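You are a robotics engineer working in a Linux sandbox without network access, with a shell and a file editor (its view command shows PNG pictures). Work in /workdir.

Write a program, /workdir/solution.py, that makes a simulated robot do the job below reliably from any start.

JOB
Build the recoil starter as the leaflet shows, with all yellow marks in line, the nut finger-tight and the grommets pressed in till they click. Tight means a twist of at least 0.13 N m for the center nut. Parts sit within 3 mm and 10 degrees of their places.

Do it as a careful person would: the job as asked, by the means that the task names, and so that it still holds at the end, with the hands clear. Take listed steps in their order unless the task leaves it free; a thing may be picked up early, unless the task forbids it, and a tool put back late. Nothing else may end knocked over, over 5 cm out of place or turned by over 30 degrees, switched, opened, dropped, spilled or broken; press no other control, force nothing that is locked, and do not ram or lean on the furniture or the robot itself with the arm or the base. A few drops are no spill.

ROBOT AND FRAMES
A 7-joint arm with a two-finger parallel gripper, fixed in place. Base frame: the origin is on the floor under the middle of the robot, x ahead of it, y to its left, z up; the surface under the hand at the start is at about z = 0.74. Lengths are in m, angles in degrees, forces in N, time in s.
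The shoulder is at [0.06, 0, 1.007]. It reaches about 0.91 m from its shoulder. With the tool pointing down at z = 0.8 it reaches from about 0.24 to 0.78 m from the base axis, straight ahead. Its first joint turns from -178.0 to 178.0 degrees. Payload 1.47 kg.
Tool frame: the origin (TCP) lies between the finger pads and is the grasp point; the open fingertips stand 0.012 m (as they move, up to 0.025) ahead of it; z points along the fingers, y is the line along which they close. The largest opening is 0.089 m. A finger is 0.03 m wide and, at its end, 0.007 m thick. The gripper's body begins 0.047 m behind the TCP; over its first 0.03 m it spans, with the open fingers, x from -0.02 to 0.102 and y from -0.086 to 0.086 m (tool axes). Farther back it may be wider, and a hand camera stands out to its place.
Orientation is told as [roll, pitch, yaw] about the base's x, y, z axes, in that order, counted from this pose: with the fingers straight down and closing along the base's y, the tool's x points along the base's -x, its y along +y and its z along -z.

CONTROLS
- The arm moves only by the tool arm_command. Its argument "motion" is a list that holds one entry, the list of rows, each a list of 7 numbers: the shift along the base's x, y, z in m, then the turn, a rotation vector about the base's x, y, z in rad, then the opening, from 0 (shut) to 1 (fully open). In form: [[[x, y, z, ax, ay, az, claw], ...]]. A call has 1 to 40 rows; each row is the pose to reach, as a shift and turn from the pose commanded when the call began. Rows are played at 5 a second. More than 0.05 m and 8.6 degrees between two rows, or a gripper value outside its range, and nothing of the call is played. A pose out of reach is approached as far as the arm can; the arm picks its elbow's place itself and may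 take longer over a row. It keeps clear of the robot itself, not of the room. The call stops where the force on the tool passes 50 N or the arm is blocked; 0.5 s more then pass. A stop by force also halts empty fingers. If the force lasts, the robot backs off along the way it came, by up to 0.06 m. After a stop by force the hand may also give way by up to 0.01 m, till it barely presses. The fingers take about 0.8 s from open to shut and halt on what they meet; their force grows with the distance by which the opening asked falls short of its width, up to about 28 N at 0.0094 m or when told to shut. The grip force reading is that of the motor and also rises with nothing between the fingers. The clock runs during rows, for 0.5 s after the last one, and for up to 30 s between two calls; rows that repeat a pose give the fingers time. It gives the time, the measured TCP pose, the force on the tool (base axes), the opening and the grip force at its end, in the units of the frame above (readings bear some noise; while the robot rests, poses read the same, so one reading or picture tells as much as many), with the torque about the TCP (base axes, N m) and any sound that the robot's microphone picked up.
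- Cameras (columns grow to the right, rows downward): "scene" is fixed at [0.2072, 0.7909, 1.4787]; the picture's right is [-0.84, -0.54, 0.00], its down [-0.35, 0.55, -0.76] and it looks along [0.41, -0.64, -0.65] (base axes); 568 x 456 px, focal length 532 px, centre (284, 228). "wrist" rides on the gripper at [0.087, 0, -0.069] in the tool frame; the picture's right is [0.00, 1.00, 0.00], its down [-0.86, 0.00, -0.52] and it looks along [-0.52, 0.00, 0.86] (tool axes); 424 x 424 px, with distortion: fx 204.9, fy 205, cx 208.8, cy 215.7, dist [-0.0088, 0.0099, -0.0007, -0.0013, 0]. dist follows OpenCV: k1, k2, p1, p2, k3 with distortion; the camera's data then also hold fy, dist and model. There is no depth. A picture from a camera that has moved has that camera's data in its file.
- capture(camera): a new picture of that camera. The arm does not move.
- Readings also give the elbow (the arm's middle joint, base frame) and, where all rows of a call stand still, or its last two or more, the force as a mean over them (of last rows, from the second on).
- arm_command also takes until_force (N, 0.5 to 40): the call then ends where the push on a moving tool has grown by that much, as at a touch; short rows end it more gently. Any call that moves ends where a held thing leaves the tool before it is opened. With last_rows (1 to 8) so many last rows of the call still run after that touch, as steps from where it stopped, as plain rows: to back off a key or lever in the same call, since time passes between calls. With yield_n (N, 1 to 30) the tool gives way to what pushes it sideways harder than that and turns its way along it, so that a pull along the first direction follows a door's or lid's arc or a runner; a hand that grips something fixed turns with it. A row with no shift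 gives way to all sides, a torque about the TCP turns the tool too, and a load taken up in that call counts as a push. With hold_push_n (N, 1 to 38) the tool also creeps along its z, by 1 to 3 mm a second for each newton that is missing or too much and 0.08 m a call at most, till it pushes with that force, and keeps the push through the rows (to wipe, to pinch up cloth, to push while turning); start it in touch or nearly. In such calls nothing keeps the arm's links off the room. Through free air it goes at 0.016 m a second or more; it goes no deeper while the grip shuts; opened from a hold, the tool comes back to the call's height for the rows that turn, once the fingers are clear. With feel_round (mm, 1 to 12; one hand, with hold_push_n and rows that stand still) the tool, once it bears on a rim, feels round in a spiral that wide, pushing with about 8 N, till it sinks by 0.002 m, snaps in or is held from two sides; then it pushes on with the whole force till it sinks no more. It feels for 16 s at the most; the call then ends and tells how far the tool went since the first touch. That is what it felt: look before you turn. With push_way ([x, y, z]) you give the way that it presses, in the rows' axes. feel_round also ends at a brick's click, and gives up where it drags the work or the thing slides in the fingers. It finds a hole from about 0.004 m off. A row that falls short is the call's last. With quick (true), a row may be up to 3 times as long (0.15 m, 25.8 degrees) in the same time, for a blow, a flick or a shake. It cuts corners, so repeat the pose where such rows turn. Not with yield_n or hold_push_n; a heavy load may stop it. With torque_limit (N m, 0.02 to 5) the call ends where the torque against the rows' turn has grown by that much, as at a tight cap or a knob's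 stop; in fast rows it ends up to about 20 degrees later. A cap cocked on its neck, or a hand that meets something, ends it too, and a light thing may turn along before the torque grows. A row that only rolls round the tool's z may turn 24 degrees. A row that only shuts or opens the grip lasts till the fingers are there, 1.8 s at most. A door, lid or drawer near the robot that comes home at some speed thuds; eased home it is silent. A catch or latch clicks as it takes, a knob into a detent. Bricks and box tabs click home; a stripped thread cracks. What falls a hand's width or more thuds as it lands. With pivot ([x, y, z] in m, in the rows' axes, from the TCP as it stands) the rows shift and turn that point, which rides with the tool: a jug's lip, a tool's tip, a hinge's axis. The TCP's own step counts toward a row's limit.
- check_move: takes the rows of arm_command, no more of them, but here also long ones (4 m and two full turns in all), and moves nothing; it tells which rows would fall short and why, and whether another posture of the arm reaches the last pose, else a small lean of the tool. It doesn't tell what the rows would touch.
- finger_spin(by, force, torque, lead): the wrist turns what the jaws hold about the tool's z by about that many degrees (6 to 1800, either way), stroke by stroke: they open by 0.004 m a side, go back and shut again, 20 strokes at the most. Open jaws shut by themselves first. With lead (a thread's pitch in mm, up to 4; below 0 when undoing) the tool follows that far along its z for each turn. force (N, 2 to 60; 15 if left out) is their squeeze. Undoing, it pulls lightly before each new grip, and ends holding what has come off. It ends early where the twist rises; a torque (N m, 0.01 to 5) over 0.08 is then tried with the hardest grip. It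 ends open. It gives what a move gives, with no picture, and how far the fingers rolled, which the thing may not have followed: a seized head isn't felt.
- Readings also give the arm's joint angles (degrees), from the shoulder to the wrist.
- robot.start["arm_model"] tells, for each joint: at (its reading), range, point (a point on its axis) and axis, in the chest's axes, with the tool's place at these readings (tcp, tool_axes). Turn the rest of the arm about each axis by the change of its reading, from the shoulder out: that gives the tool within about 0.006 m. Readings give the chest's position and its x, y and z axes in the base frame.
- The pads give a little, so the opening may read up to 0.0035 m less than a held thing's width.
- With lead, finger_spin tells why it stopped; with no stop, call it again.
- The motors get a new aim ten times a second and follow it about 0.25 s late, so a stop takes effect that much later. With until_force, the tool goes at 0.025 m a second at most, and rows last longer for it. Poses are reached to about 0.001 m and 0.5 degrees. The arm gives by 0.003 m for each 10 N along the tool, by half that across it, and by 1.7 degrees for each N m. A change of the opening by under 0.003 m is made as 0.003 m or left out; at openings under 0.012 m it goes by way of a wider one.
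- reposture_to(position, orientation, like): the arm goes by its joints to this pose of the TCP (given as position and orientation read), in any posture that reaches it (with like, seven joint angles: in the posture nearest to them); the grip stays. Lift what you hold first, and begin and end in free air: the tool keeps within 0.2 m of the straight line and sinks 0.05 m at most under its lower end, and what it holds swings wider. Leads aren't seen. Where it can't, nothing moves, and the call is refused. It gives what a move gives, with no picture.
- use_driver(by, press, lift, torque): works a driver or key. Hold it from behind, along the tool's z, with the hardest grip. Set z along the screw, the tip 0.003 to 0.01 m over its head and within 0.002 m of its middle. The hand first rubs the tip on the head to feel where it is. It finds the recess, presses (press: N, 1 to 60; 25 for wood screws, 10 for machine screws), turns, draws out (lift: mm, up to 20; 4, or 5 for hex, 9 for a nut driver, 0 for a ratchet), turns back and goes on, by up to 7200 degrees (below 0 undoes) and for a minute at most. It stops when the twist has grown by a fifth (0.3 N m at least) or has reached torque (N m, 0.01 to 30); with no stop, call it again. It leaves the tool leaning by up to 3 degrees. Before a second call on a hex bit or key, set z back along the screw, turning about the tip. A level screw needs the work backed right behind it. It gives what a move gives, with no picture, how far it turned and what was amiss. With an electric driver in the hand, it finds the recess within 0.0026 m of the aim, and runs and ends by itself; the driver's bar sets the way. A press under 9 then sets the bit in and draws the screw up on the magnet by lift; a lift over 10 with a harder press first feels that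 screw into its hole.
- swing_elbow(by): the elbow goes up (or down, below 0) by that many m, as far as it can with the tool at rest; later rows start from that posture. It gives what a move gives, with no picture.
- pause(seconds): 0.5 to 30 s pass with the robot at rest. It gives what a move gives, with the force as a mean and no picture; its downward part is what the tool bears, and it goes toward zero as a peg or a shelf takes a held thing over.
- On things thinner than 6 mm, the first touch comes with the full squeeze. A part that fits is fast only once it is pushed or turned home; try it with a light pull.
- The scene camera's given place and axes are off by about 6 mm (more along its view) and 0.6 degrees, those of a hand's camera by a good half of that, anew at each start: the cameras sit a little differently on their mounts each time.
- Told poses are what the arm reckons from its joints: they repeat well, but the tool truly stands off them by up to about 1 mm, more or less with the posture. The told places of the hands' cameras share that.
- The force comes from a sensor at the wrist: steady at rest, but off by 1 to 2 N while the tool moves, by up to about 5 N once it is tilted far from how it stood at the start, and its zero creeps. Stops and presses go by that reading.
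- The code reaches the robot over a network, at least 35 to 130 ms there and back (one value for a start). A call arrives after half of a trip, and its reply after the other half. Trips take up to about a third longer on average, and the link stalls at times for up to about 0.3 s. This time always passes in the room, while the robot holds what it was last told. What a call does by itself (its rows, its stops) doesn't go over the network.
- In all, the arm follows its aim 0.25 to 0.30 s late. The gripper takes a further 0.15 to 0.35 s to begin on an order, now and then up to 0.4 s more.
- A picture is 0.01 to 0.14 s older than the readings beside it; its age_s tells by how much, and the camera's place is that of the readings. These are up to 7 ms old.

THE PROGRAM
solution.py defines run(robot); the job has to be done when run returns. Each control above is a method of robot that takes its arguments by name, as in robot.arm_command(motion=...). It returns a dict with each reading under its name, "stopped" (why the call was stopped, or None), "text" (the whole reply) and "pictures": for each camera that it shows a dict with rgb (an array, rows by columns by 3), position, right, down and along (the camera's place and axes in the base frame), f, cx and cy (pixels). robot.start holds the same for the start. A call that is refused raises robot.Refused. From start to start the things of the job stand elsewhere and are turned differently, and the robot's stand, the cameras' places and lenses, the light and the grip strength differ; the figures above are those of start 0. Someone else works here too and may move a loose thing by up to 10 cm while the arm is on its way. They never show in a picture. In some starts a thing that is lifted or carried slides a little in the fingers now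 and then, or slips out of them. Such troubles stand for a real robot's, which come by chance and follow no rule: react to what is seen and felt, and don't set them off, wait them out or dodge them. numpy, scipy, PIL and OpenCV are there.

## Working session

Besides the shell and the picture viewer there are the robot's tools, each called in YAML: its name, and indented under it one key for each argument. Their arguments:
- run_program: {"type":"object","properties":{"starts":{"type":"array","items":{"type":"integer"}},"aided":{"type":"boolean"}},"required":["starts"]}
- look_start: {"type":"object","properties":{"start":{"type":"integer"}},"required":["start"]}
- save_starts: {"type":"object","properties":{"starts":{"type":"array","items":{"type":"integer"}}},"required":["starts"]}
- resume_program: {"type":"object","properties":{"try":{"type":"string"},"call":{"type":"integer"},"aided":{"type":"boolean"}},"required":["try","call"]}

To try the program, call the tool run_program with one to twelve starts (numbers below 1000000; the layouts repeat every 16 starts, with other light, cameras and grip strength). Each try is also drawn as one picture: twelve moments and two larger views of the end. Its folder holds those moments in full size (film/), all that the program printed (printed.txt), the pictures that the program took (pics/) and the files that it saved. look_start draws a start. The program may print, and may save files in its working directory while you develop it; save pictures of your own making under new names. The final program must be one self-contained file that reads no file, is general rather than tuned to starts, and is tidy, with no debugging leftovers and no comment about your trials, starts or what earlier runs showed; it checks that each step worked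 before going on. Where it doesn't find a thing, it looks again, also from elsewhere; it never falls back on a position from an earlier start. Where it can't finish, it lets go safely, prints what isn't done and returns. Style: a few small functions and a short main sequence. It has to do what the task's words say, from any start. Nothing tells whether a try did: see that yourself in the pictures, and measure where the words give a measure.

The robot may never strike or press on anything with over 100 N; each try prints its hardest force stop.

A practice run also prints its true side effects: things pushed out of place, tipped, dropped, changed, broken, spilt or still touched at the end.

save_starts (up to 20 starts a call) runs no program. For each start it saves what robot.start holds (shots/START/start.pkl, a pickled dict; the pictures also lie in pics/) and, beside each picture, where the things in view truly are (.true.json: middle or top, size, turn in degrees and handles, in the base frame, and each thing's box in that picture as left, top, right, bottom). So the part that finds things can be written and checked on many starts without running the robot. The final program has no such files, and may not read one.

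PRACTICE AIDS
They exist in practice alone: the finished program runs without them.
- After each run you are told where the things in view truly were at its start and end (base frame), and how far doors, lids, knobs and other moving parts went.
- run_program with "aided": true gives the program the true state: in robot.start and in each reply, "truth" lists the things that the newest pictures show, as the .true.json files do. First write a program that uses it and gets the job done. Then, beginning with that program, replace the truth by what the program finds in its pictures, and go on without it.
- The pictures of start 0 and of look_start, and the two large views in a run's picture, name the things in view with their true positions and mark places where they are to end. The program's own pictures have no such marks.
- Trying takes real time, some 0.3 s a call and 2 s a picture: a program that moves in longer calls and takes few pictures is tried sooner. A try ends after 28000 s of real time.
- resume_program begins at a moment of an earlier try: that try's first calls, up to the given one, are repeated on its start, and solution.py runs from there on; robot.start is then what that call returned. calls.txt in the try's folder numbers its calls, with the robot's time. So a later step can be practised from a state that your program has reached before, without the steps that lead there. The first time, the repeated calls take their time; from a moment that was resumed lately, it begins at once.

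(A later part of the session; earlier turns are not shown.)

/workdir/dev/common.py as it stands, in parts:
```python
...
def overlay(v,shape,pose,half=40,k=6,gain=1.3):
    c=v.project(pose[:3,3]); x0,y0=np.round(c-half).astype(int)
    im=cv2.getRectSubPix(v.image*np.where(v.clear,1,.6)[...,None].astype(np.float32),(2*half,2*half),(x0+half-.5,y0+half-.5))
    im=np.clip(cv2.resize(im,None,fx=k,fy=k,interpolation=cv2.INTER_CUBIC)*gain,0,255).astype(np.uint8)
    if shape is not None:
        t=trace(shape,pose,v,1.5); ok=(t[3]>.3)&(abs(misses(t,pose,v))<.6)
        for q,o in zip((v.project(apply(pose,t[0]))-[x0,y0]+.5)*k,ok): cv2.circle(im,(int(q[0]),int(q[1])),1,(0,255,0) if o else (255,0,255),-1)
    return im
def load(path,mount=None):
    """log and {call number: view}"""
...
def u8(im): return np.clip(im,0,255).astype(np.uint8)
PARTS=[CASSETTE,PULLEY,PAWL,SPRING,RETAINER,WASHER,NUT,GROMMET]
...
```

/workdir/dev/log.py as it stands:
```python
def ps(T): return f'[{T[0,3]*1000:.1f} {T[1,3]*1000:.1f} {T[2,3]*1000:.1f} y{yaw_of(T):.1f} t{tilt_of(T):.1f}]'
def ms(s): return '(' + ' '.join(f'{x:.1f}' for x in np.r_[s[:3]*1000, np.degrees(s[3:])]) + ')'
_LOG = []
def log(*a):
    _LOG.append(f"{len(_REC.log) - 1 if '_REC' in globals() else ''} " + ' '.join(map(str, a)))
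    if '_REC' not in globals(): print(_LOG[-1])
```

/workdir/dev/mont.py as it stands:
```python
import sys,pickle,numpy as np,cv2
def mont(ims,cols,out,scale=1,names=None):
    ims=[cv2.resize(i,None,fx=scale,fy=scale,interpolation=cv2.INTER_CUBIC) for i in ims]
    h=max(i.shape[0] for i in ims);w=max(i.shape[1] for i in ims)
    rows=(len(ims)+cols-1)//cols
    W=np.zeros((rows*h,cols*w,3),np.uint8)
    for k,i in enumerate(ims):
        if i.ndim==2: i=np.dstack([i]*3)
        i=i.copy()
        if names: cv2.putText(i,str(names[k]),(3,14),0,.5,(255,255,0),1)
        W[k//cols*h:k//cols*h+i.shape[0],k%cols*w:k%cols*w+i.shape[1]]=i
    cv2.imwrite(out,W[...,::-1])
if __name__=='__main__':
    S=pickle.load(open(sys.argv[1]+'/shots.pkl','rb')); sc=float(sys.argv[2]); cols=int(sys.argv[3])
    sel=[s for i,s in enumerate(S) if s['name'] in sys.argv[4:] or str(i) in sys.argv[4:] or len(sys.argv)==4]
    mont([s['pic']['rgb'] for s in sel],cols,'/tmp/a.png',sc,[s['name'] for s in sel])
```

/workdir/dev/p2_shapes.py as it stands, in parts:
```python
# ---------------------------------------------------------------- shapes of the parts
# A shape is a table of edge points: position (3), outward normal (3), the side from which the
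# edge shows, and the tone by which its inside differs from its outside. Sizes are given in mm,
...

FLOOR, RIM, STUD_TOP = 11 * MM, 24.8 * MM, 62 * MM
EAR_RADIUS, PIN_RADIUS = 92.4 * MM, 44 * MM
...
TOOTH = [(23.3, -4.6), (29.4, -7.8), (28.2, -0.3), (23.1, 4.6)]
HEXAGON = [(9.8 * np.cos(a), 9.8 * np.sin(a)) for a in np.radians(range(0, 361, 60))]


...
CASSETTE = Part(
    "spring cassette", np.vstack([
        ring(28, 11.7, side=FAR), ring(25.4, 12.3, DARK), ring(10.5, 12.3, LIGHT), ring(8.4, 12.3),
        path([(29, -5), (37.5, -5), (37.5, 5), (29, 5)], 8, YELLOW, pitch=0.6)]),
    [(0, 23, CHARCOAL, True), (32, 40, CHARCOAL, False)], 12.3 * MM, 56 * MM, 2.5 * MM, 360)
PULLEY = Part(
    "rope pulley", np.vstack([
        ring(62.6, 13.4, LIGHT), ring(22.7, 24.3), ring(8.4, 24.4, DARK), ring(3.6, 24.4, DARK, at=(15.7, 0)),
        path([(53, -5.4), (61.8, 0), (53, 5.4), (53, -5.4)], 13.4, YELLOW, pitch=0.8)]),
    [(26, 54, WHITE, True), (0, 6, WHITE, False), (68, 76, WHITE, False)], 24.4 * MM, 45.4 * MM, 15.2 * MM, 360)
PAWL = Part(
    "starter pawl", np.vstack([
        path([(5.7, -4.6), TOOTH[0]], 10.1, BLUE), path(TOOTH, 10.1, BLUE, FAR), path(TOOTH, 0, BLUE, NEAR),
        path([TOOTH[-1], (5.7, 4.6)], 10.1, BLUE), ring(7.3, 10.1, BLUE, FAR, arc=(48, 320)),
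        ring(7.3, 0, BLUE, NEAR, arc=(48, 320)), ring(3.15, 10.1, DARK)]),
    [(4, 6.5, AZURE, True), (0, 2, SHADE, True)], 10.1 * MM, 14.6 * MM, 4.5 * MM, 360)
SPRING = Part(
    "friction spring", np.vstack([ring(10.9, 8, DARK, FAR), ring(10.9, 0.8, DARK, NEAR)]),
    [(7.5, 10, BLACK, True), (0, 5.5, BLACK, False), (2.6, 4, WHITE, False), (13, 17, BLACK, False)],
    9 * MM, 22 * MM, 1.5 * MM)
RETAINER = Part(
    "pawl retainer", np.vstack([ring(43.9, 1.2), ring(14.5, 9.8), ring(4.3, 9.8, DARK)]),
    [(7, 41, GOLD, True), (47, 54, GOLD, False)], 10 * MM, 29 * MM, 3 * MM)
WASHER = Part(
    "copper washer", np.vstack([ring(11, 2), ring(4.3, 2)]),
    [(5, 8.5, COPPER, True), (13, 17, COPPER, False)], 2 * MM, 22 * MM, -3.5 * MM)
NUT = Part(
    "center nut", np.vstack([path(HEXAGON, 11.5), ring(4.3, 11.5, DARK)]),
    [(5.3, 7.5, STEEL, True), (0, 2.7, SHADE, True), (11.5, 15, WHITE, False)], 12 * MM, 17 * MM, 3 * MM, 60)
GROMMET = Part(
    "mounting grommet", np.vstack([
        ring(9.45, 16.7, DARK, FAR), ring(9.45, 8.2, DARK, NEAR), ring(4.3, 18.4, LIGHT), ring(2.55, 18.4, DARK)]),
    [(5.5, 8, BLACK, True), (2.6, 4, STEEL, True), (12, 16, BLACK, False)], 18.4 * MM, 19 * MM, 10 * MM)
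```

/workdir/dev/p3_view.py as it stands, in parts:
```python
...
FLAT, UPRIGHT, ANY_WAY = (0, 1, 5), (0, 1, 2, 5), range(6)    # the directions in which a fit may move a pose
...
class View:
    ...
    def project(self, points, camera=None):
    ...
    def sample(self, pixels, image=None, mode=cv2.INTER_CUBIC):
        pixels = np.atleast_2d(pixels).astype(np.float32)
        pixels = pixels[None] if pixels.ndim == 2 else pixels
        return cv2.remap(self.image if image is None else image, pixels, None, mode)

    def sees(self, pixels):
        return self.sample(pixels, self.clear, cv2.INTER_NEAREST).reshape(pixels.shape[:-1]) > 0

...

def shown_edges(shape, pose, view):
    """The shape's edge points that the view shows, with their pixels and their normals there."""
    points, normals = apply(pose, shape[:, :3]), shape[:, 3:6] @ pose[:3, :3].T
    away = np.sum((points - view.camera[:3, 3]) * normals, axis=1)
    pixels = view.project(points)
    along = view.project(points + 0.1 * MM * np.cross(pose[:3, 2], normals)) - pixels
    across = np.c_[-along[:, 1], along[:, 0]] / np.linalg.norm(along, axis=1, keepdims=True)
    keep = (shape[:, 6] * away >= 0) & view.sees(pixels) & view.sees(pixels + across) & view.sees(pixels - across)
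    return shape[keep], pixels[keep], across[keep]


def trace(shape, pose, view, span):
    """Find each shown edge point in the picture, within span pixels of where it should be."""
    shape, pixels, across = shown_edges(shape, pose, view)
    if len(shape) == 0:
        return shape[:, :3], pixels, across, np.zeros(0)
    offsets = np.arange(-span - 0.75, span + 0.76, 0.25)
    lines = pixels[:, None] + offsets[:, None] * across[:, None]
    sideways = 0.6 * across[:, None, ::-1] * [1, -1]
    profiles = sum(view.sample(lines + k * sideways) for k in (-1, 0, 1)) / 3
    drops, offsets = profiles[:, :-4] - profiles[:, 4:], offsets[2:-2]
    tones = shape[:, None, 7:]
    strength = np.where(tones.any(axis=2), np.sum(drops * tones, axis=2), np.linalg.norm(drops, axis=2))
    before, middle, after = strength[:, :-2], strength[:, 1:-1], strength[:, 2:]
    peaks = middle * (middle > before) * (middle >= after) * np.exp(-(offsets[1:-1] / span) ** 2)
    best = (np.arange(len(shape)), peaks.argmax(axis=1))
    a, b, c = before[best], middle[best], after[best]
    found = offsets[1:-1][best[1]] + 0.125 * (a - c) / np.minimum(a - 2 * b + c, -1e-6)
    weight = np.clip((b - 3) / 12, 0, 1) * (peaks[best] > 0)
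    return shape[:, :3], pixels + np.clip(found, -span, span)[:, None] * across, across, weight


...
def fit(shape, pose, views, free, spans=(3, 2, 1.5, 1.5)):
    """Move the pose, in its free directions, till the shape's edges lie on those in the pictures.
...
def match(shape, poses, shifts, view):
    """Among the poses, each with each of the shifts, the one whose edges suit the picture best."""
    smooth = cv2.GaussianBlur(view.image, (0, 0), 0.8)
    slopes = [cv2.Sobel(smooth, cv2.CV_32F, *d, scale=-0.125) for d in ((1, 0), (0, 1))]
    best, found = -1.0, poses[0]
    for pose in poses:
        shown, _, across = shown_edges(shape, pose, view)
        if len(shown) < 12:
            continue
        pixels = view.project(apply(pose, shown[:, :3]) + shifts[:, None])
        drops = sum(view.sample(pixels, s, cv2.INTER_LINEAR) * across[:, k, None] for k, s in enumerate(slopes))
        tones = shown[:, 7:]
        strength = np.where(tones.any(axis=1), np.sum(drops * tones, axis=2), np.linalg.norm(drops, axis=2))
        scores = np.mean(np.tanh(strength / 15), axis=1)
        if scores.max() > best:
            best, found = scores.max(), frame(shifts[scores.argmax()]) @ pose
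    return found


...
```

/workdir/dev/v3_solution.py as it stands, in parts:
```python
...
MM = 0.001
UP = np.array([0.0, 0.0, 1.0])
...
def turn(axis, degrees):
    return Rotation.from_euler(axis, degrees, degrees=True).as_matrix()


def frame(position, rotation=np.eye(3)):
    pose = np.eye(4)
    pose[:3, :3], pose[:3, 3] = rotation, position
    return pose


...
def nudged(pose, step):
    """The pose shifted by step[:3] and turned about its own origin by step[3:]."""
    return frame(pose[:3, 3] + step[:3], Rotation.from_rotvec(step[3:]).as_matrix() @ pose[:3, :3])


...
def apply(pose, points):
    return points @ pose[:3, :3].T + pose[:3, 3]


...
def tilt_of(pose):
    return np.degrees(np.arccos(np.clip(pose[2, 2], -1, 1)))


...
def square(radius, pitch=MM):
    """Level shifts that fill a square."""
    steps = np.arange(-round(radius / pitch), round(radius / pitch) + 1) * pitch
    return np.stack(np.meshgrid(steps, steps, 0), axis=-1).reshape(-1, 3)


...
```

View /tmp/m.png

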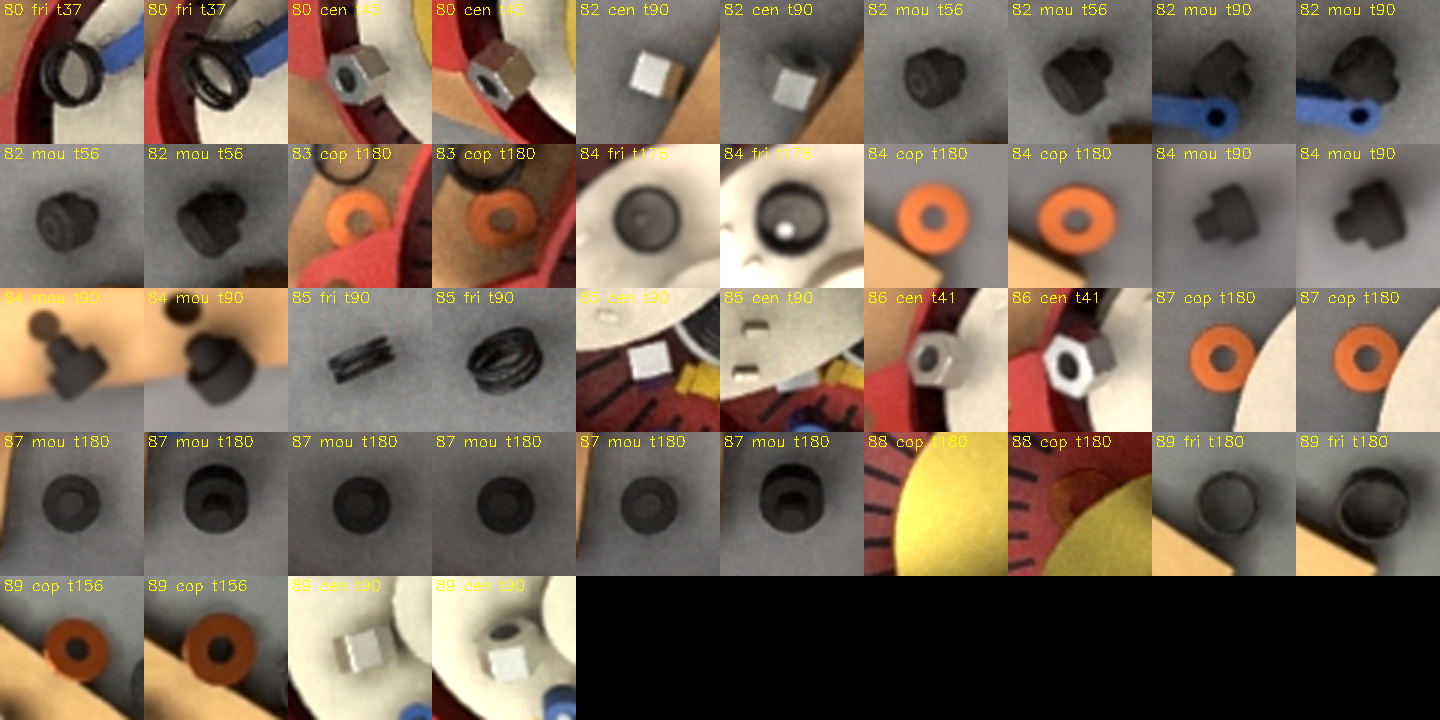

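```bash
cd /workdir && mkdir -p dev/v3 && cp dev/p[0-9]_*.py dev/v3/ && python3 - <<'E'
import re
p='dev/p2_shapes.py'; s=open(p).read()
a=s.index('# A shape is a table'); b=s.index('FLOOR, RIM, STUD_TOP')
s=s[:a]+'''# A shape is a table of edge points. Each row has five vectors: the point, the edge's direction, the normal
# of the face on its left, that of a face which has to be turned away for the edge to show, and the tone by
# which the first face differs from what lies beside it. Sizes are given in mm, from the foot of a part's
# bore, with x toward its mark.

ALWAYS, FAR, NEAR = range(3)    # where an edge shows from above
ANY, LIGHT, DARK = (0, 0, 0), (0.6, 0.6, 0.6), (-0.6, -0.6, -0.6)
YELLOW, BLUE, SLOT = (0.4, 0.4, -0.8), (-0.7, 0, 0.7), (-1, 0, 0)


def edge(points, normals, z, tone, side):
    points, normals = np.c_[points, np.full(len(points), z)] * MM, np.c_[normals, np.zeros(len(points))]
    faces = {ALWAYS: (UP, 0), FAR: (UP, normals), NEAR: (normals, -UP)}[side]
    return np.stack(np.broadcast_arrays(points, np.cross(UP, normals), *faces, tone), axis=1)


def ring(radius, z, tone=ANY, side=ALWAYS, at=(0, 0), arc=(0, 360)):
    count = int(np.clip(radius * 4, 20, 90) * (arc[1] - arc[0]) / 360)
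    angles = np.radians(np.linspace(*arc, count, endpoint=False))
    normals = np.c_[np.cos(angles), np.sin(angles)]
    return edge(at + radius * normals, normals, z, tone, side)


def path(corners, z, tone=ANY, side=ALWAYS, pitch=1.2):
    """Straight edges that run counterclockwise round the inside."""
    pieces = []
    for a, b in zip(np.array(corners[:-1], float), np.array(corners[1:], float)):
        length = np.linalg.norm(b - a)
        count = max(1, int((length - 1.5) / pitch))
        along = (b - a) / length
        points = (a + b) / 2 + np.outer(np.arange(count) - (count - 1) / 2, along) * pitch
        pieces.append(edge(points, np.tile([along[1], -along[0]], (count, 1)), z, tone, side))
    return np.vstack(pieces)


def circle(radius, arc=(0, 360), sides=24):
    return [(radius * np.cos(a), radius * np.sin(a)) for a in np.radians(np.linspace(*arc, sides + 1))]


def prism(corners, low, high, tone=ANY):
    """The outline, from any side, of an upright prism with these corners, the last of which is the first again."""
    runs = np.diff(np.c_[corners, np.zeros(len(corners))], axis=0)
    walls = np.cross(runs / np.linalg.norm(runs, axis=1, keepdims=True), UP)
    uprights = [[np.r_[corner, z] * MM, UP, left, right, tone] for z in np.arange(low + 1, high, 1.5)
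                for corner, left, right in zip(corners, np.roll(walls, 1, axis=0), walls)]
    edges = np.vstack([path(corners, high, tone, FAR), path(corners, low, tone, NEAR), uprights])
    return np.vstack([edges, edges[:, [0, 1, 3, 2, 4]] * np.c_[[1, -1, 1, 1, 1]]])


def rotated(shape, rotation):
    return np.hstack([shape[:, :4] @ rotation.T, shape[:, 4:]])


def spun(shape, angles):
    return np.vstack([rotated(shape, turn("z", angle)) for angle in angles])


def underside(shape):
    return rotated(shape, turn("x", 180))


'''+s[b:]
s=s.replace('''HEXAGON = [(9.8 * np.cos(a), 9.8 * np.sin(a)) for a in np.radians(range(0, 361, 60))]
''','''TAB = [(29, -5), (37.5, -5), (37.5, 5), (29, 5)]
HEXAGON = circle(9.8, sides=6)
''')
s=s.replace("path([(29, -5), (37.5, -5), (37.5, 5), (29, 5)], 8,","path(TAB, 8,")
s+='''BODIES = {
    CASSETTE: [prism(circle(28, sides=48), 0, 12), prism(TAB + TAB[:1], 2, 8, YELLOW), underside(ring(8.4, 0))],
    PULLEY: [prism(circle(62.6, sides=72), 0, 13.4, LIGHT), prism(circle(22.7), 13.4, 24.4)],
    PAWL: [prism(TOOTH + circle(7.3, (39, 321), 16) + TOOTH[:1], 0, 10.1, BLUE), underside(ring(3.15, 0, DARK))],
    SPRING: [prism(circle(10.9), 0.5, 8.5, DARK)],
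    RETAINER: [prism(circle(43.9, sides=72), 0, 1.2), prism(circle(14.5), 1.2, 9.8)],
    WASHER: [prism(circle(11), 0, 2)],
    NUT: [prism(HEXAGON, 0, 11.5), underside(ring(4.3, 0, DARK))],
    GROMMET: [prism(circle(9.45), 7.8, 17.5, DARK), prism(circle(5), 0, 7.8, DARK)]}
for part, pieces in BODIES.items():
    part.body = np.vstack(pieces + [part.shape[~part.shape[:, 3].any(axis=1)]])
    part.middle = (pieces[0][:, 0].min(axis=0) + pieces[0][:, 0].max(axis=0)) / 2

'''
open(p,'w').write(s)
p='dev/p3_view.py'; s=open(p).read()
a=s.index('def shown_edges'); b=s.index('def trace')
s=s[:a]+'''def shown_edges(shape, pose, view):
    """The shape's edge points that the view shows, with their pixels and their normals there."""
    sight = apply(np.linalg.inv(pose), view.camera[:3, 3]) - shape[:, 0]
    shape = shape[(np.sum(sight * shape[:, 2], axis=1) > 0) & (np.sum(sight * shape[:, 3], axis=1) <= 0)]
    pixels = view.project(apply(pose, shape[:, 0]))
    along = view.project(apply(pose, shape[:, 0] + 0.1 * MM * shape[:, 1])) - pixels
    across = np.c_[-along[:, 1], along[:, 0]] / np.linalg.norm(along, axis=1, keepdims=True)
    keep = view.sees(pixels) & view.sees(pixels + across) & view.sees(pixels - across)
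    return shape[keep], pixels[keep], across[keep]


'''+s[b:]
s=s.replace("return shape[:, :3], pixels","return shape[:, 0], pixels").replace("shape[:, None, 7:]","shape[:, None, 4]").replace("shown[:, :3]","shown[:, 0]").replace("shown[:, 7:]","shown[:, 4]")
open(p,'w').write(s)
E
cat > dev/t_stray.py <<'E'
exec(open('/workdir/dev/common.py').read())
import time
def scores_of(shape,pose,shifts,view,slopes):
    shown,pixels,across=shown_edges(shape,pose,view)
    pixels=pixels+shifts[:,None]
    drops=sum(view.sample(pixels,s,cv2.INTER_LINEAR)*across[:,k,None].astype(np.float32) for k,s in enumerate(slopes))
    tones=shown[:,4].astype(np.float32)
    st=np.where(tones.any(axis=1),np.einsum('ijk,jk->ij',drops,tones),np.sqrt(np.einsum('ijk,ijk->ij',drops,drops)))
    return np.sum(np.tanh(st/SC)-BIAS,axis=1)
SC,BIAS,SIG=6,0.3,1.5
def attitudes(part):
    k=np.arange(100); tilts=np.degrees(np.arccos(1-(k+.5)/50))
    return [turn('zyz',[spin,tilt,137.5*i]) for i,tilt in enumerate(tilts) for spin in range(0,part.period or 1,30)]
def tumbled(part,position,views):
    shifts=np.concatenate([square(.0075,.0025)+z*MM*UP for z in np.arange(-7.5,8,2.5)])
    sl=[[cv2.Sobel(cv2.GaussianBlur(v.image,(0,0),SIG),cv2.CV_32F,*d,scale=-.125) for d in((1,0),(0,1))] for v in views]
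    px=[v.project(position+shifts)-v.project(position) for v in views]
    out=[]
    for R in attitudes(part):
        pose=frame(position-R@part.middle,R)
        s=sum(scores_of(part.body[::3],pose,p,v,g) for v,p,g in zip(views,px,sl))
        out.append((s.max(),frame(shifts[s.argmax()])@pose))
    out.sort(key=lambda o:-o[0]); res=[]
    for s,pose in out[:20]:
        pose,share=fit(part.body,pose,views,ANY_WAY,(4,3,2,2,1.5,1.5))
        n=sum(len(shown_edges(part.body,pose,v)[0]) for v in views)
        res.append(((share-.25)*n,share,pose))
    return max(res,key=lambda r:r[0])
if __name__=='__main__':
    rng=np.random.default_rng(0); ims=[];names=[];seen=set()
    for s,c,n,p,t,y,vs in drops():
        if not any(a in n for a in sys.argv[1:]) or (s,*p) in seen: continue
        seen.add((s,*p))
        part=[q for q in PARTS if q.name==n][0]; t0=time.time()
        sc,share,pose=tumbled(part,p+rng.uniform(-4,4,3)*MM,vs)
        print(s,n[:7],len(vs),f't{t:.0f}/{tilt_of(pose):.0f}',np.round((apply(pose,part.middle)-p)*1000).astype(int),round(share,2),f'{time.time()-t0:.0f}s',flush=True)
        half=int(np.abs(part.body[:,0]).max()*1300)+8
        for v in (vs[0],vs[len(vs)//2]): ims.append(cv2.resize(overlay(v,part.body,pose,half=half,k=max(1,200//half//2+1)),(170,170),interpolation=cv2.INTER_AREA)); names.append(f'{s} t{t:.0f}')
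    mont(ims,8,f'/tmp/m_{sys.argv[1]}.png',1,names)
E
export OMP_NUM_THREADS=1; python3 dev/t_stray.py grommet nut friction washer > /tmp/o1 2>&1 & python3 dev/t_stray.py cassette pulley retainer pawl > /tmp/o2 2>&1; wait; paste /tmp/o1 /tmp/o2
```

```text
80 frictio 4 t37/42 [0 1 0] 0.74 1s	81 starter 4 t180/3 [-1  0  1] 0.71 5s
80 center  4 t45/46 [0 1 0] 0.89 1s	81 starter 4 t90/86 [0 0 1] 0.51 5s
80 mountin 4 t157/158 [ 1  1 -3] 0.53 1s	82 starter 4 t90/86 [0 0 1] 0.61 4s
81 mountin 4 t28/165 [0 0 2] 0.35 1s	82 starter 4 t180/2 [ 0 -1  1] 0.59 4s
82 center  4 t90/89 [1 0 1] 0.74 1s	83 starter 4 t90/87 [-1  1  0] 0.61 4s
82 mountin 4 t56/55 [-2  3  2] 0.6 1s	83 starter 4 t180/2 [0 1 0] 0.63 4s
82 mountin 4 t90/134 [ 1  0 -4] 0.35 1s	83 starter 4 t90/86 [-1  0 -1] 0.54 4s
83 copper  4 t180/4 [-2  1 -1] 0.59 1s	84 starter 4 t176/2 [0 1 0] 0.56 4s
83 mountin 4 t68/92 [-2  0  0] 0.37 1s	84 starter 4 t87/83 [-1  1  1] 0.52 4s
83 mountin 4 t42/122 [-2  2  1] 0.35 1s	85 rope pu 4 t18/18 [ 1  1 -4] 0.9 14s
84 frictio 4 t176/174 [-1  0 -2] 0.73 0s	85 starter 4 t180/1 [0 1 1] 0.68 4s
84 copper  4 t180/1 [-1  1  0] 0.91 1s	85 pawl re 4 t7/7 [ 0  0 -3] 0.81 1s
84 mountin 4 t90/93 [ 1 -3 -1] 0.44 1s	86 starter 4 t90/92 [ 0 -1  0] 0.59 4s
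84 mountin 4 t90/122 [-1  0  2] 0.41 1s	86 starter 4 t90/91 [1 0 0] 0.61 4s
85 frictio 4 t90/90 [1 0 0] 0.89 1s	86 pawl re 4 t9/8 [ 0  1 -5] 0.8 1s
85 center  4 t90/52 [ 4 -5  3] 0.45 1s	87 rope pu 4 t23/23 [ 1 -2 -5] 0.88 14s
86 center  4 t41/42 [0 0 0] 0.8 1s	87 starter 4 t14/13 [0 0 0] 0.73 4s
86 mountin 4 t56/144 [ -1   2 -12] 0.32 1s	87 starter 4 t90/96 [ 0 -1  4] 0.52 4s
87 copper  1 t180/10 [ 0  1 -7] 0.97 0s	87 starter 4 t90/94 [0 0 0] 0.68 4s
87 mountin 4 t180/179 [ 0  0 -3] 0.79 1s	88 spring  1 t169/170 [-6 -3  0] 0.76 2s
87 mountin 1 t180/129 [ 0  0 -9] 0.61 0s	88 rope pu 3 t23/23 [ 1 -4 -6] 0.84 11s
88 copper  4 t180/2 [ 1 -4 -5] 0.37 1s	88 starter 4 t180/2 [-2 -2 -1] 0.69 4s
88 mountin 4 t90/95 [ 2 -3 -1] 0.53 1s	88 starter 4 t90/94 [ 1 -2 -1] 0.51 5s
89 frictio 4 t180/34 [ 1 -1 -1] 0.7 1s	88 starter 4 t90/93 [ 0  0 -1] 0.5 4s
89 copper  4 t156/27 [ 0 -1 -1] 0.9 1s	89 pawl re 3 t10/10 [-1 -1 -5] 0.88 1s
89 center  4 t90/90 [ 0 -1 -1] 0.75 1s	
```

View /tmp/m_grommet.png

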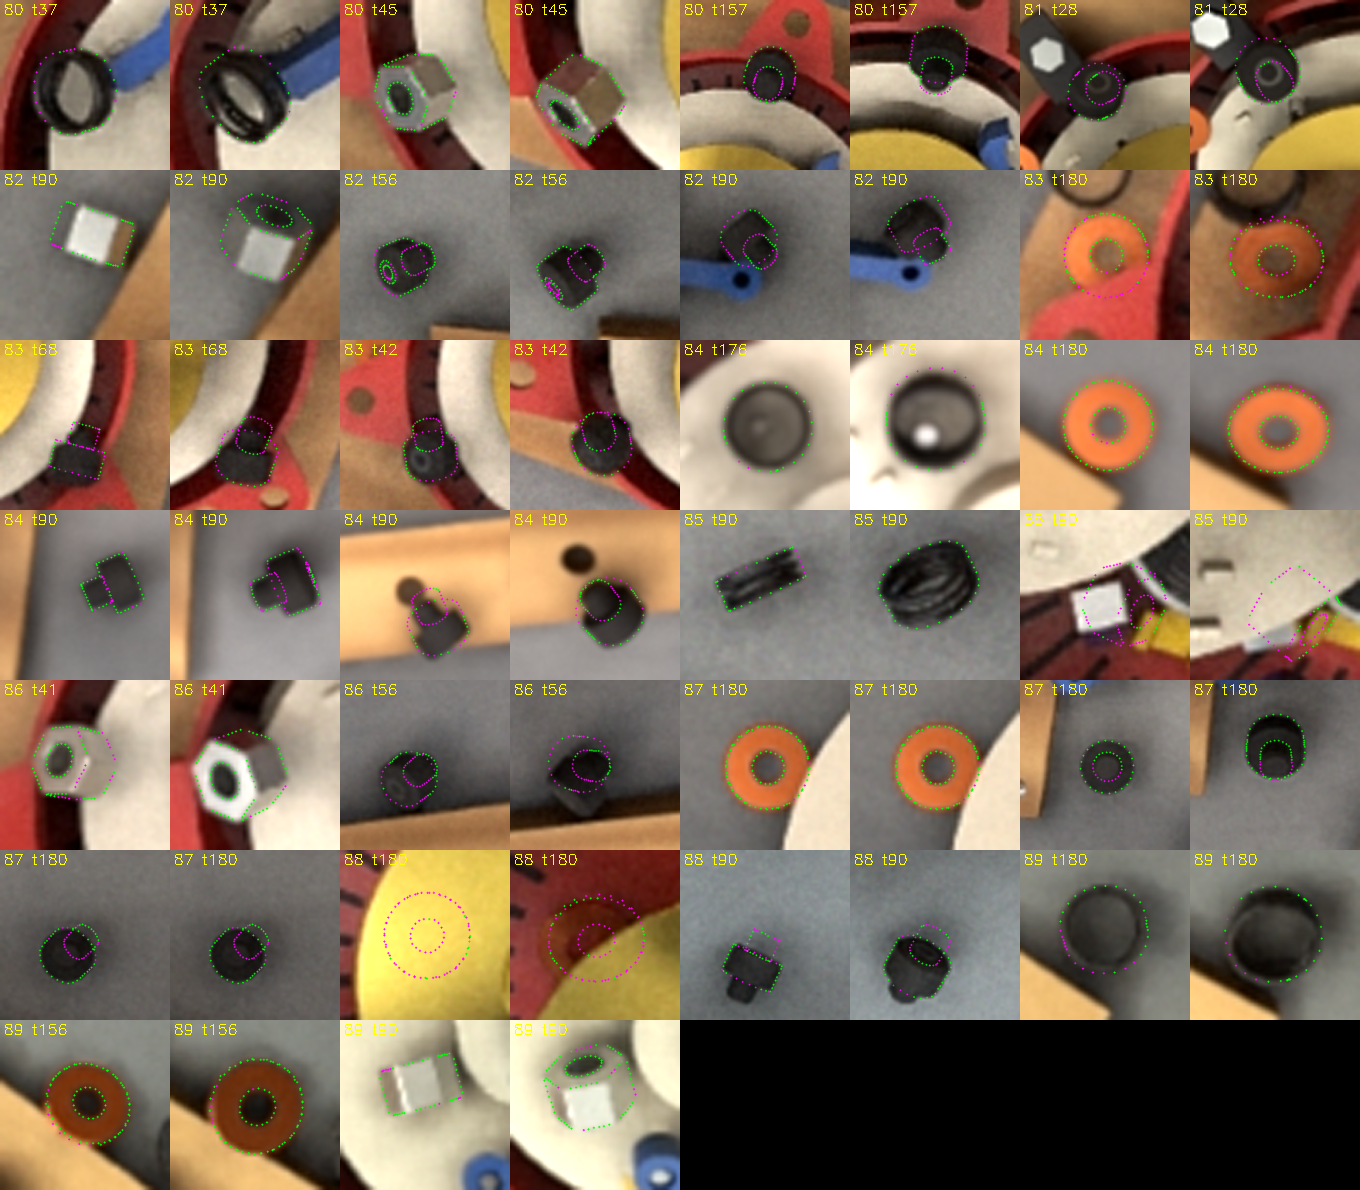

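```bash
cd /workdir && python3 -c "
import cv2
i=cv2.imread('/tmp/m_cassette.png'); cv2.imwrite('/tmp/m.png',i[:510])"
```

```text
(no output)
```

View /tmp/m.png

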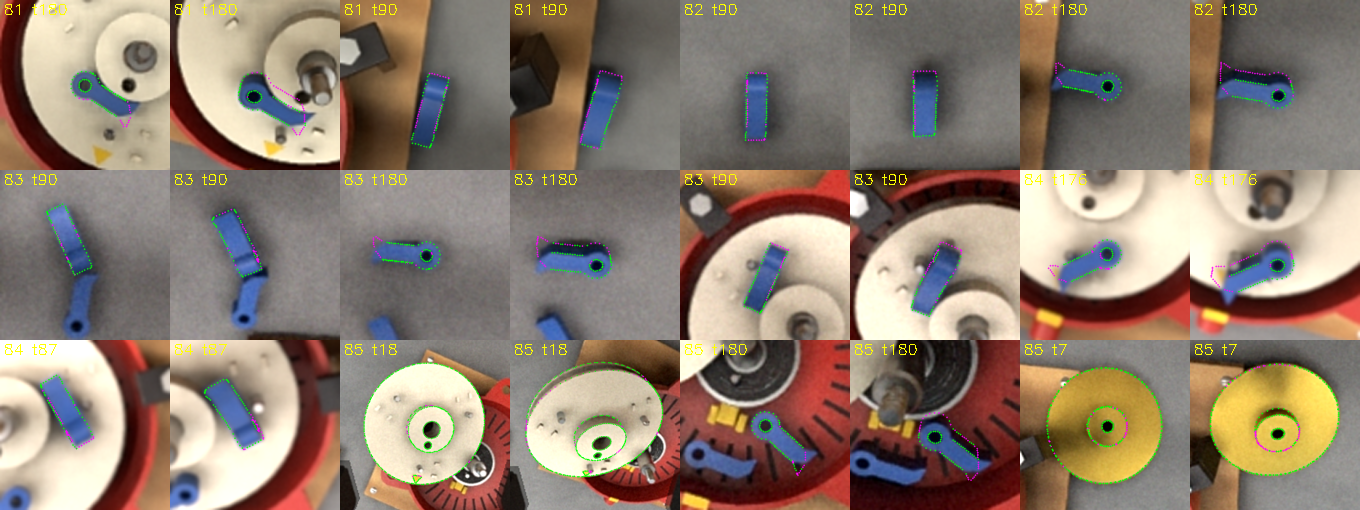

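```bash
cd /workdir && python3 - <<'E'
p='dev/p2_shapes.py'; s=open(p).read()
a=s.index('BODIES = {')
s=s[:a]+'''BODIES = {
    CASSETTE: [prism(circle(28, sides=48), 0, 12), prism(TAB + TAB[:1], 2, 8, YELLOW), underside(ring(8.4, 0)), CASSETTE.shape[90:]],
    PULLEY: [prism(circle(62.6, sides=72), 0, 13.4, LIGHT), PULLEY.shape],
    PAWL: [prism(TOOTH + circle(7.3, (39, 321), 16) + TOOTH[:1], 0, 10.1, BLUE), ring(3.15, 10.1, DARK), underside(ring(3.15, 0, DARK))],
    SPRING: [prism(circle(10.9), 0.5, 8.5, DARK)],
    RETAINER: [prism(circle(43.9, sides=72), 0, 1.2), RETAINER.shape],
    WASHER: [prism(circle(11), 0, 2), ring(4.3, 2)],
    NUT: [prism(HEXAGON, 0, 11.5), ring(4.3, 11.5, DARK), underside(ring(4.3, 0, DARK))],
    GROMMET: [prism(circle(9.45), 7.8, 17.5, DARK), prism(circle(4.8), 0, 7.8, DARK), ring(4.3, 18.4, LIGHT)]}
for part, pieces in BODIES.items():
    part.body = np.vstack(pieces)
    part.middle = (pieces[0][:, 0].min(axis=0) + pieces[0][:, 0].max(axis=0)) / 2

'''
open(p,'w').write(s)
E
cat > /tmp/t.py <<'E'
src=open('/workdir/dev/t_stray.py').read().replace("(share-.25)*n","(share-FB)*n").split("if __name__")[0]
exec(src)
D=[];seen=set()
for d in drops():
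    if sys.argv[1] in d[2] and (d[0],*d[3]) not in seen and len(d[-1])>2: D.append(d); seen.add((d[0],*d[3]))
print([int(d[4]) for d in D])
def body(r,lo,hi,pr,ringed):
    peg=prism(circle(pr),0,lo,DARK); peg=peg[peg[:,0,2]<(lo-.5)*MM]
    return np.vstack([prism(circle(r),lo,hi,DARK),peg]+[ring(4.3,18.4,LIGHT)]*ringed)
for SC,BIAS,SIG,FB,b in eval(sys.argv[2]):
    GROMMET.body=body(*b); rng=np.random.default_rng(0); o=[]
    for s,c,n,p,t,y,vs in D:
        sc,share,pose=tumbled(GROMMET,p+rng.uniform(-3,3,3)*MM,vs); o.append(f'{tilt_of(pose):.0f}/{share:.2f}')
    print(SC,BIAS,SIG,FB,b,' '.join(o),flush=True)
E
export OMP_NUM_THREADS=1; python3 /tmp/t.py grommet "[(6,.1,1.5,.1,(9.45,7.8,17.5,4.8,1)),(6,.1,1.5,.1,(9.45,7.8,17.5,4.8,0)),(6,.0,1.5,.0,(9.45,7.8,17.5,4.8,1)),(6,.3,1.5,.25,(9.45,7.8,17.5,4.8,1))]" > /tmp/o1 & python3 /tmp/t.py grommet "[(3,.1,1.5,.1,(9.45,7.8,17.5,4.8,1)),(6,.1,1.5,.1,(9.45,7.5,17,4.8,1)),(6,.1,1.5,.1,(9.45,7.5,17.5,5.3,1)),(6,.1,1.0,.1,(9.45,7.8,17.5,4.4,1))]" >/tmp/o2; wait; cat /tmp/o1 /tmp/o2
```

```text
[157, 28, 56, 90, 68, 42, 90, 90, 56, 180, 90]
6 0.1 1.5 0.1 (9.45, 7.8, 17.5, 4.8, 1) 161/0.52 29/0.61 54/0.70 135/0.42 151/0.37 40/0.52 58/0.34 97/0.57 120/0.33 177/0.79 44/0.36
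6 0.1 1.5 0.1 (9.45, 7.8, 17.5, 4.8, 0) 161/0.52 34/0.52 54/0.73 135/0.42 67/0.54 59/0.41 90/0.69 84/0.64 21/0.35 179/0.78 86/0.74
6 0.0 1.5 0.0 (9.45, 7.8, 17.5, 4.8, 1) 161/0.52 29/0.61 54/0.70 135/0.42 47/0.28 40/0.52 58/0.34 103/0.51 32/0.27 4/0.59 44/0.36
6 0.3 1.5 0.25 (9.45, 7.8, 17.5, 4.8, 1) 161/0.52 30/0.61 54/0.70 135/0.42 111/0.38 40/0.52 91/0.58 97/0.57 138/0.35 177/0.79 128/0.45
[157, 28, 56, 90, 68, 42, 90, 90, 56, 180, 90]
3 0.1 1.5 0.1 (9.45, 7.8, 17.5, 4.8, 1) 161/0.52 29/0.61 54/0.69 152/0.36 151/0.37 40/0.52 58/0.34 103/0.51 32/0.27 179/0.78 44/0.36
6 0.1 1.5 0.1 (9.45, 7.5, 17, 4.8, 1) 160/0.58 28/0.62 53/0.75 142/0.42 46/0.32 38/0.55 90/0.64 102/0.54 52/0.60 5/0.61 45/0.38
6 0.1 1.5 0.1 (9.45, 7.5, 17.5, 5.3, 1) 163/0.45 28/0.63 54/0.66 27/0.31 152/0.38 38/0.50 30/0.35 106/0.46 51/0.53 2/0.64 60/0.39
6 0.1 1.0 0.1 (9.45, 7.8, 17.5, 4.4, 1) 160/0.57 28/0.59 55/0.70 134/0.40 119/0.38 40/0.54 34/0.33 98/0.55 33/0.26 6/0.59 53/0.37
```

```bash
cd /workdir && python3 - <<'E'
p='dev/t_stray.py'; s=open(p).read()
a=s.index('def tumbled'); b=s.index('if __name__')
s=s[:a]+'''def cube(r,p): return np.concatenate([square(r,p)+z*UP for z in np.arange(-r,r+p/2,p)])
def tumbled(part,position,views):
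    rng=np.random.default_rng(0)
    poses=[frame(position,R) for R in attitudes(part)]; back=frame(-part.middle)
    for sig,r,p,keep,wob,thin in STAGES:
        shifts=cube(r*MM,p*MM)
        sl=[[cv2.Sobel(cv2.GaussianBlur(v.image,(0,0),sig),cv2.CV_32F,*d,scale=-.125) for d in((1,0),(0,1))] for v in views]
        px=[v.project(position+shifts)-v.project(position) for v in views]
        out=[]
        for pose in poses:
            s=sum(scores_of(part.body[::thin],pose@back,q,v,g) for v,q,g in zip(views,px,sl))
            out.append((s.max(),frame(shifts[s.argmax()])@pose))
        out.sort(key=lambda o:-o[0])
        poses=[nudged(pose,np.r_[0,0,0,rng.normal(0,wob,3)*(k>0)]) for _,pose in out[:keep] for k in range(10)]
    pose,share=fit(part.body,out[0][1]@back,views,ANY_WAY,(2,1.5,1.5))
    return out[0][0],share,pose
STAGES=[(1.5,7.5,2.5,25,.15,3),(1,2,1,8,.07,1),(1,1,.5,1,0,1)]
'''+s[b:]
open(p,'w').write(s)
E
export OMP_NUM_THREADS=1; python3 /tmp/t.py grommet "[(6,.1,1.5,.1,(9.45,7.5,17,4.8,1)),(6,.1,1.5,.1,(9.45,7.5,17,4.8,0)),(6,.3,1.5,.25,(9.45,7.5,17,4.8,1))]" > /tmp/o1 & python3 /tmp/t.py grommet "[(3,.3,1.5,.1,(9.45,7.5,17,4.8,1)),(10,.2,1.5,.1,(9.45,7.5,17,4.8,1)),(6,.2,1.5,.1,(9.45,7.2,17,4.5,1))]" >/tmp/o2; wait; cat /tmp/o1 /tmp/o2
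```

```text
[157, 28, 56, 90, 68, 42, 90, 90, 56, 180, 90]
6 0.1 1.5 0.1 (9.45, 7.5, 17, 4.8, 1) 52/0.30 67/0.29 53/0.75 30/0.27 113/0.31 38/0.55 27/0.30 135/0.25 52/0.59 14/0.52 26/0.30
6 0.1 1.5 0.1 (9.45, 7.5, 17, 4.8, 0) 138/0.32 37/0.53 130/0.43 42/0.31 54/0.33 162/0.32 90/0.73 90/0.73 149/0.29 19/0.54 31/0.36
6 0.3 1.5 0.25 (9.45, 7.5, 17, 4.8, 1) 135/0.30 49/0.30 135/0.34 138/0.31 113/0.31 38/0.53 127/0.33 136/0.28 142/0.30 165/0.53 127/0.48
[157, 28, 56, 90, 68, 42, 90, 90, 56, 180, 90]
3 0.3 1.5 0.1 (9.45, 7.5, 17, 4.8, 1) 127/0.27 69/0.28 132/0.38 34/0.27 114/0.31 110/0.21 25/0.27 130/0.26 164/0.22 17/0.46 30/0.29
10 0.2 1.5 0.1 (9.45, 7.5, 17, 4.8, 1) 153/0.48 55/0.31 53/0.72 138/0.31 112/0.30 38/0.55 110/0.48 91/0.73 149/0.29 170/0.61 128/0.48
6 0.2 1.5 0.1 (9.45, 7.2, 17, 4.5, 1) 53/0.30 69/0.29 128/0.40 33/0.25 109/0.33 38/0.55 126/0.35 105/0.57 143/0.31 13/0.53 26/0.30
```

```bash
cd /workdir && python3 - <<'E'
p='dev/t_stray.py'; s=open(p).read()
a=s.index('def tumbled'); b=s.index('if __name__')
s=s[:a]+'''def tumbled(part,position,views):
    shifts=cube(.008,.002)
    sl=[[cv2.Sobel(cv2.GaussianBlur(v.image,(0,0),SIG),cv2.CV_32F,*d,scale=-.125) for d in((1,0),(0,1))] for v in views]
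    px=[v.project(position+shifts)-v.project(position) for v in views]
    out=[]; body=part.body.copy(); body[:,0]-=part.middle
    for R in attitudes(part):
        pose=frame(position,R)
        s=sum(scores_of(body[::3],pose,p,v,g) for v,p,g in zip(views,px,sl))
        out.append((s.max(),frame(shifts[s.argmax()])@pose))
    out.sort(key=lambda o:-o[0]); res=[]
    for s,pose in out[:TOP]:
        pose,share=fit(body,pose,views,ANY_WAY,SPANS)
        res.append((share,share,pose@frame(-part.middle)))
    return max(res,key=lambda r:r[0])
TOP=40; SPANS=(3,2,1.5,1.5)
'''+s[b:]
s=s.replace("return np.sum(np.tanh(st/SC)-BIAS,axis=1)","return np.mean(np.tanh(st/SC),axis=1) if BIAS is None else np.sum(np.tanh(st/SC)-BIAS,axis=1)").replace("SC,BIAS,SIG=6,0.3,1.5","SC,BIAS,SIG=15,None,0.8")
open(p,'w').write(s)
E
sed -i 's/^for SC,BIAS,SIG,FB,b/for SC,BIAS,SIG,SPANS,b/; s/print(SC,BIAS,SIG,FB,b/print(SC,BIAS,SIG,SPANS,b/' /tmp/t.py
export OMP_NUM_THREADS=1; python3 /tmp/t.py grommet "[(15,None,.8,(3,2,1.5,1.5),(9.45,7.5,17,4.8,1)),(15,None,.8,(3,2,1.5,1.5),(9.45,7.5,17,4.8,0)),(15,None,.8,(2,2,1.5,1.5),(9.45,7.5,17,4.8,1))]" > /tmp/o1 & python3 /tmp/t.py grommet "[(15,None,1.2,(3,2,1.5,1.5),(9.45,7.5,17,4.8,1)),(15,.1,.8,(3,2,1.5,1.5),(9.45,7.5,17,4.8,1)),(15,None,.8,(3,2,1.5,1.5),(9.45,7.2,17,4.5,1))]" >/tmp/o2; wait; cat /tmp/o1 /tmp/o2
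```

```text
[157, 28, 56, 90, 68, 42, 90, 90, 56, 180, 90]
15 None 0.8 (3, 2, 1.5, 1.5) (9.45, 7.5, 17, 4.8, 1) 160/0.58 28/0.62 53/0.74 89/0.56 67/0.47 39/0.51 91/0.64 88/0.73 53/0.61 178/0.82 89/0.75
15 None 0.8 (3, 2, 1.5, 1.5) (9.45, 7.5, 17, 4.8, 0) 160/0.58 35/0.51 53/0.79 93/0.63 67/0.55 37/0.51 90/0.75 88/0.76 54/0.57 178/0.82 92/0.81
15 None 0.8 (2, 2, 1.5, 1.5) (9.45, 7.5, 17, 4.8, 1) 160/0.58 28/0.63 53/0.74 89/0.57 75/0.42 42/0.45 91/0.63 88/0.74 54/0.59 178/0.82 88/0.78
[157, 28, 56, 90, 68, 42, 90, 90, 56, 180, 90]
15 None 1.2 (3, 2, 1.5, 1.5) (9.45, 7.5, 17, 4.8, 1) 160/0.58 28/0.62 53/0.74 92/0.54 67/0.47 40/0.49 91/0.64 88/0.73 53/0.61 178/0.82 89/0.75
15 0.1 0.8 (3, 2, 1.5, 1.5) (9.45, 7.5, 17, 4.8, 1) 160/0.58 28/0.62 53/0.74 147/0.43 67/0.47 38/0.55 91/0.64 88/0.73 135/0.36 177/0.79 92/0.73
15 None 0.8 (3, 2, 1.5, 1.5) (9.45, 7.2, 17, 4.5, 1) 159/0.60 28/0.62 54/0.68 90/0.55 68/0.46 39/0.54 91/0.64 89/0.76 54/0.58 178/0.76 89/0.75
```

```bash
cd /workdir && python3 - <<'E'
import glob,re,collections
C=collections.Counter()
for r in sorted(glob.glob('runs/00[89]_*')+glob.glob('runs/01*')):
    N=open(r+'/notes.txt').read().split('== ')
    for b in N:
        if b.startswith('mounting'):
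            ev=[('S' if 'snap' in l else 'n')+('d' if ' down ' in l else 'f') for l in b.split('\n') if ' down ' in l or ' felt ' in l]
            if ev: C[' '.join(ev)]+=1
            if len(ev)>2: print(r[-11:],[re.search(r'\(.*?\)',l)[0] for l in b.split('\n') if ' down ' in l or ' felt ' in l][:4])
print(C)
E
grep -A8 'DROP copper' runs/011_start85/notes.txt runs/011_start81/notes.txt | cut -d/ -f3 | cut -c10-190
cat > /tmp/a.py <<'E'
exec(open('/workdir/dev/common.py').read())
L,V=load('runs/010_start65'); ks=[k for k in V if 266<k<292]; print(ks)
mont([u8(V[k].image) for k in ks[-5:]],5,'/tmp/m.png',.7,ks[-5:])
E
python3 /tmp/a.py
```

```text
008_start33 ['(-0.4 0.0 7.1 0.0 -0.3 -0.0)', '(0.1 -0.6 1.8 0.4 0.0 -0.1)', '(0.4 0.0 7.3 -0.4 0.0 0.0)', '(-0.5 -0.7 0.6 0.4 -0.2 0.2)']
008_start35 ['(-0.2 -0.4 5.6 -0.3 -0.1 -0.0)', '(-1.9 -1.1 1.1 0.7 -2.4 0.3)', '(-0.0 -0.2 6.9 -0.1 0.2 0.0)', '(-0.9 -1.0 0.8 0.1 -0.2 0.1)']
008_start38 ['(0.3 0.2 7.0 0.0 0.0 -0.1)', '(-0.3 0.6 1.4 0.2 0.1 -0.2)', '(-0.0 0.6 6.1 0.2 0.1 -0.0)', '(-1.1 -0.1 -0.1 1.7 -1.7 0.1)']
009_start56 ['(0.3 -0.0 6.4 0.0 0.1 -0.0)', '(-0.6 0.2 1.1 0.2 -0.4 -0.1)', '(-1.5 0.6 -0.2 1.3 -2.5 0.3)']
010_start65 ['(-0.3 -0.1 1.1 0.0 -0.0 0.0)', '(-0.9 -0.8 1.3 1.6 -1.5 0.1)', '(-2.5 -0.8 1.4 1.7 -4.2 0.0)', '(-0.2 0.3 5.9 -0.0 0.1 0.1)']
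010_start66 ['(0.1 -0.3 6.8 0.1 0.3 -0.0)', '(-0.6 -0.1 1.6 0.2 -0.1 0.0)', '(-1.4 -1.4 -0.1 2.0 -1.5 0.1)']
010_start67 ['(-0.2 -0.5 1.3 0.1 -0.1 0.0)', '(-0.9 -0.2 1.6 -0.3 -1.5 -0.1)', '(-1.5 -1.4 -0.2 1.4 -3.2 0.0)']
010_start68 ['(-0.4 0.2 1.3 -0.0 0.2 -0.0)', '(-1.0 0.0 1.6 0.3 -1.8 -0.0)', '(-1.8 -1.2 -0.1 1.8 -3.3 0.1)']
010_start69 ['(-0.3 -0.1 1.5 0.0 -0.1 -0.0)', '(-0.7 -1.3 1.6 2.0 -1.4 0.2)', '(-1.8 -1.7 0.3 3.2 -3.4 0.5)']
010_start75 ['(-0.0 -0.1 6.5 0.1 -0.0 0.0)', '(0.1 0.2 1.4 0.3 0.0 -0.1)', '(-1.2 0.0 -0.2 1.5 -2.0 0.1)']
010_start76 ['(0.1 0.4 7.3 0.2 0.3 -0.0)', '(-0.9 0.7 1.3 0.6 -0.4 -0.1)', '(-2.0 0.6 0.0 2.0 -2.4 0.1)']
010_start78 ['(-0.3 -0.1 6.0 0.2 -0.1 0.0)', '(-1.6 -0.9 1.3 1.4 -2.5 0.2)', '(-2.8 -0.4 0.8 1.7 -5.2 0.1)', '(-0.5 0.1 1.2 -0.0 0.1 -0.0)']
010_start79 ['(-0.3 0.6 7.1 0.0 -0.0 -0.0)', '(-1.0 1.0 1.0 0.1 -0.4 -0.1)', '(-2.1 1.1 -0.3 1.1 -2.9 0.0)']
011_start84 ['(0.1 -0.6 7.4 -0.1 0.2 -0.0)', '(-0.9 -1.0 1.7 -0.4 -0.1 -0.0)', '(-1.1 -2.4 -0.0 2.0 -1.1 0.2)']
011_start85 ['(-0.0 0.2 6.7 0.1 0.2 -0.0)', '(-0.6 0.5 1.1 0.0 0.0 0.1)', '(-1.6 0.7 -0.1 0.8 -1.7 -0.1)']
Counter({'nd Sf': 68, 'nd nf Sf': 10, 'nd nf nd Sf': 2, 'nd nf nd nf nd Sf': 1, 'nd nf nf nd Sf': 1, 'nd nf nf nd nf nf nd nf nf': 1})
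:248 DROP copper washer [629.1 268.0 849.6 y10.5 t179.9] -> [0.601, 0.351, 0.741] tilt 0 yaw -58.0
-250   seen copper washer [(0.99, '[599.9 353.5 733.7 y0.0 t0.0]')]
-252   seen copper washer [(0.98, '[602.1 350.7 731.5 y0.0 t0.0]')]
-255   tri [601.8 350.6 740.3 y0.4 t0.0] 0.84 lean [602.0 350.5 740.7 y0.5 t2.4] 0.88
-259   grip [601.8 350.6 761.9 y-27.1 t180.0] w 0.0101 (0.7 1.1 5.4 0.2 -0.3 0.1) held [-0.3  1.5 27. ]
-259 !! the copper washer was missed [602.5 351.7 767.3 y-27.0 t179.6] 0.0101 None
-262 == copper washer 458.2 [60, 53, -40, 79, 36, 61, 41]
-266   seen copper washer []
-282   seen copper washer []

:245 DROP copper washer [639.3 199.9 847.1 y16.7 t179.8] -> [0.638, 0.27, 0.777] tilt 4 yaw 37.0
-247   seen copper washer [(0.89, '[637.2 274.3 766.7 y-0.1 t0.0]')]
-249   seen copper washer [(0.9, '[637.6 269.9 773.5 y-0.1 t0.0]')]
-252   tri [637.5 270.1 776.3 y-0.0 t0.0] 0.89 lean [637.5 270.0 776.2 y0.8 t5.5] 0.93
-254 !! something is in the way of the fingers at the copper washer [638.5 270.8 804.8 y5.3 t179.8] 0.0319 None
-257 == copper washer 417.1 [48, 45, -32, 80, 25, 62, 6]
-259   seen copper washer [(0.93, '[637.8 270.3 772.7 y-0.1 t0.0]')]
-262   tri [637.7 270.5 775.9 y-0.1 t0.0] 0.92 lean [637.6 270.5 775.9 y-0.6 t2.8] 0.94
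-264 !! something is in the way of the fingers at the copper washer [628.7 270.6 804.5 y5.1 t179.7] 0.0324 None
[268, 270, 272, 274, 276, 278, 280, 282, 284, 286, 288, 290]
```

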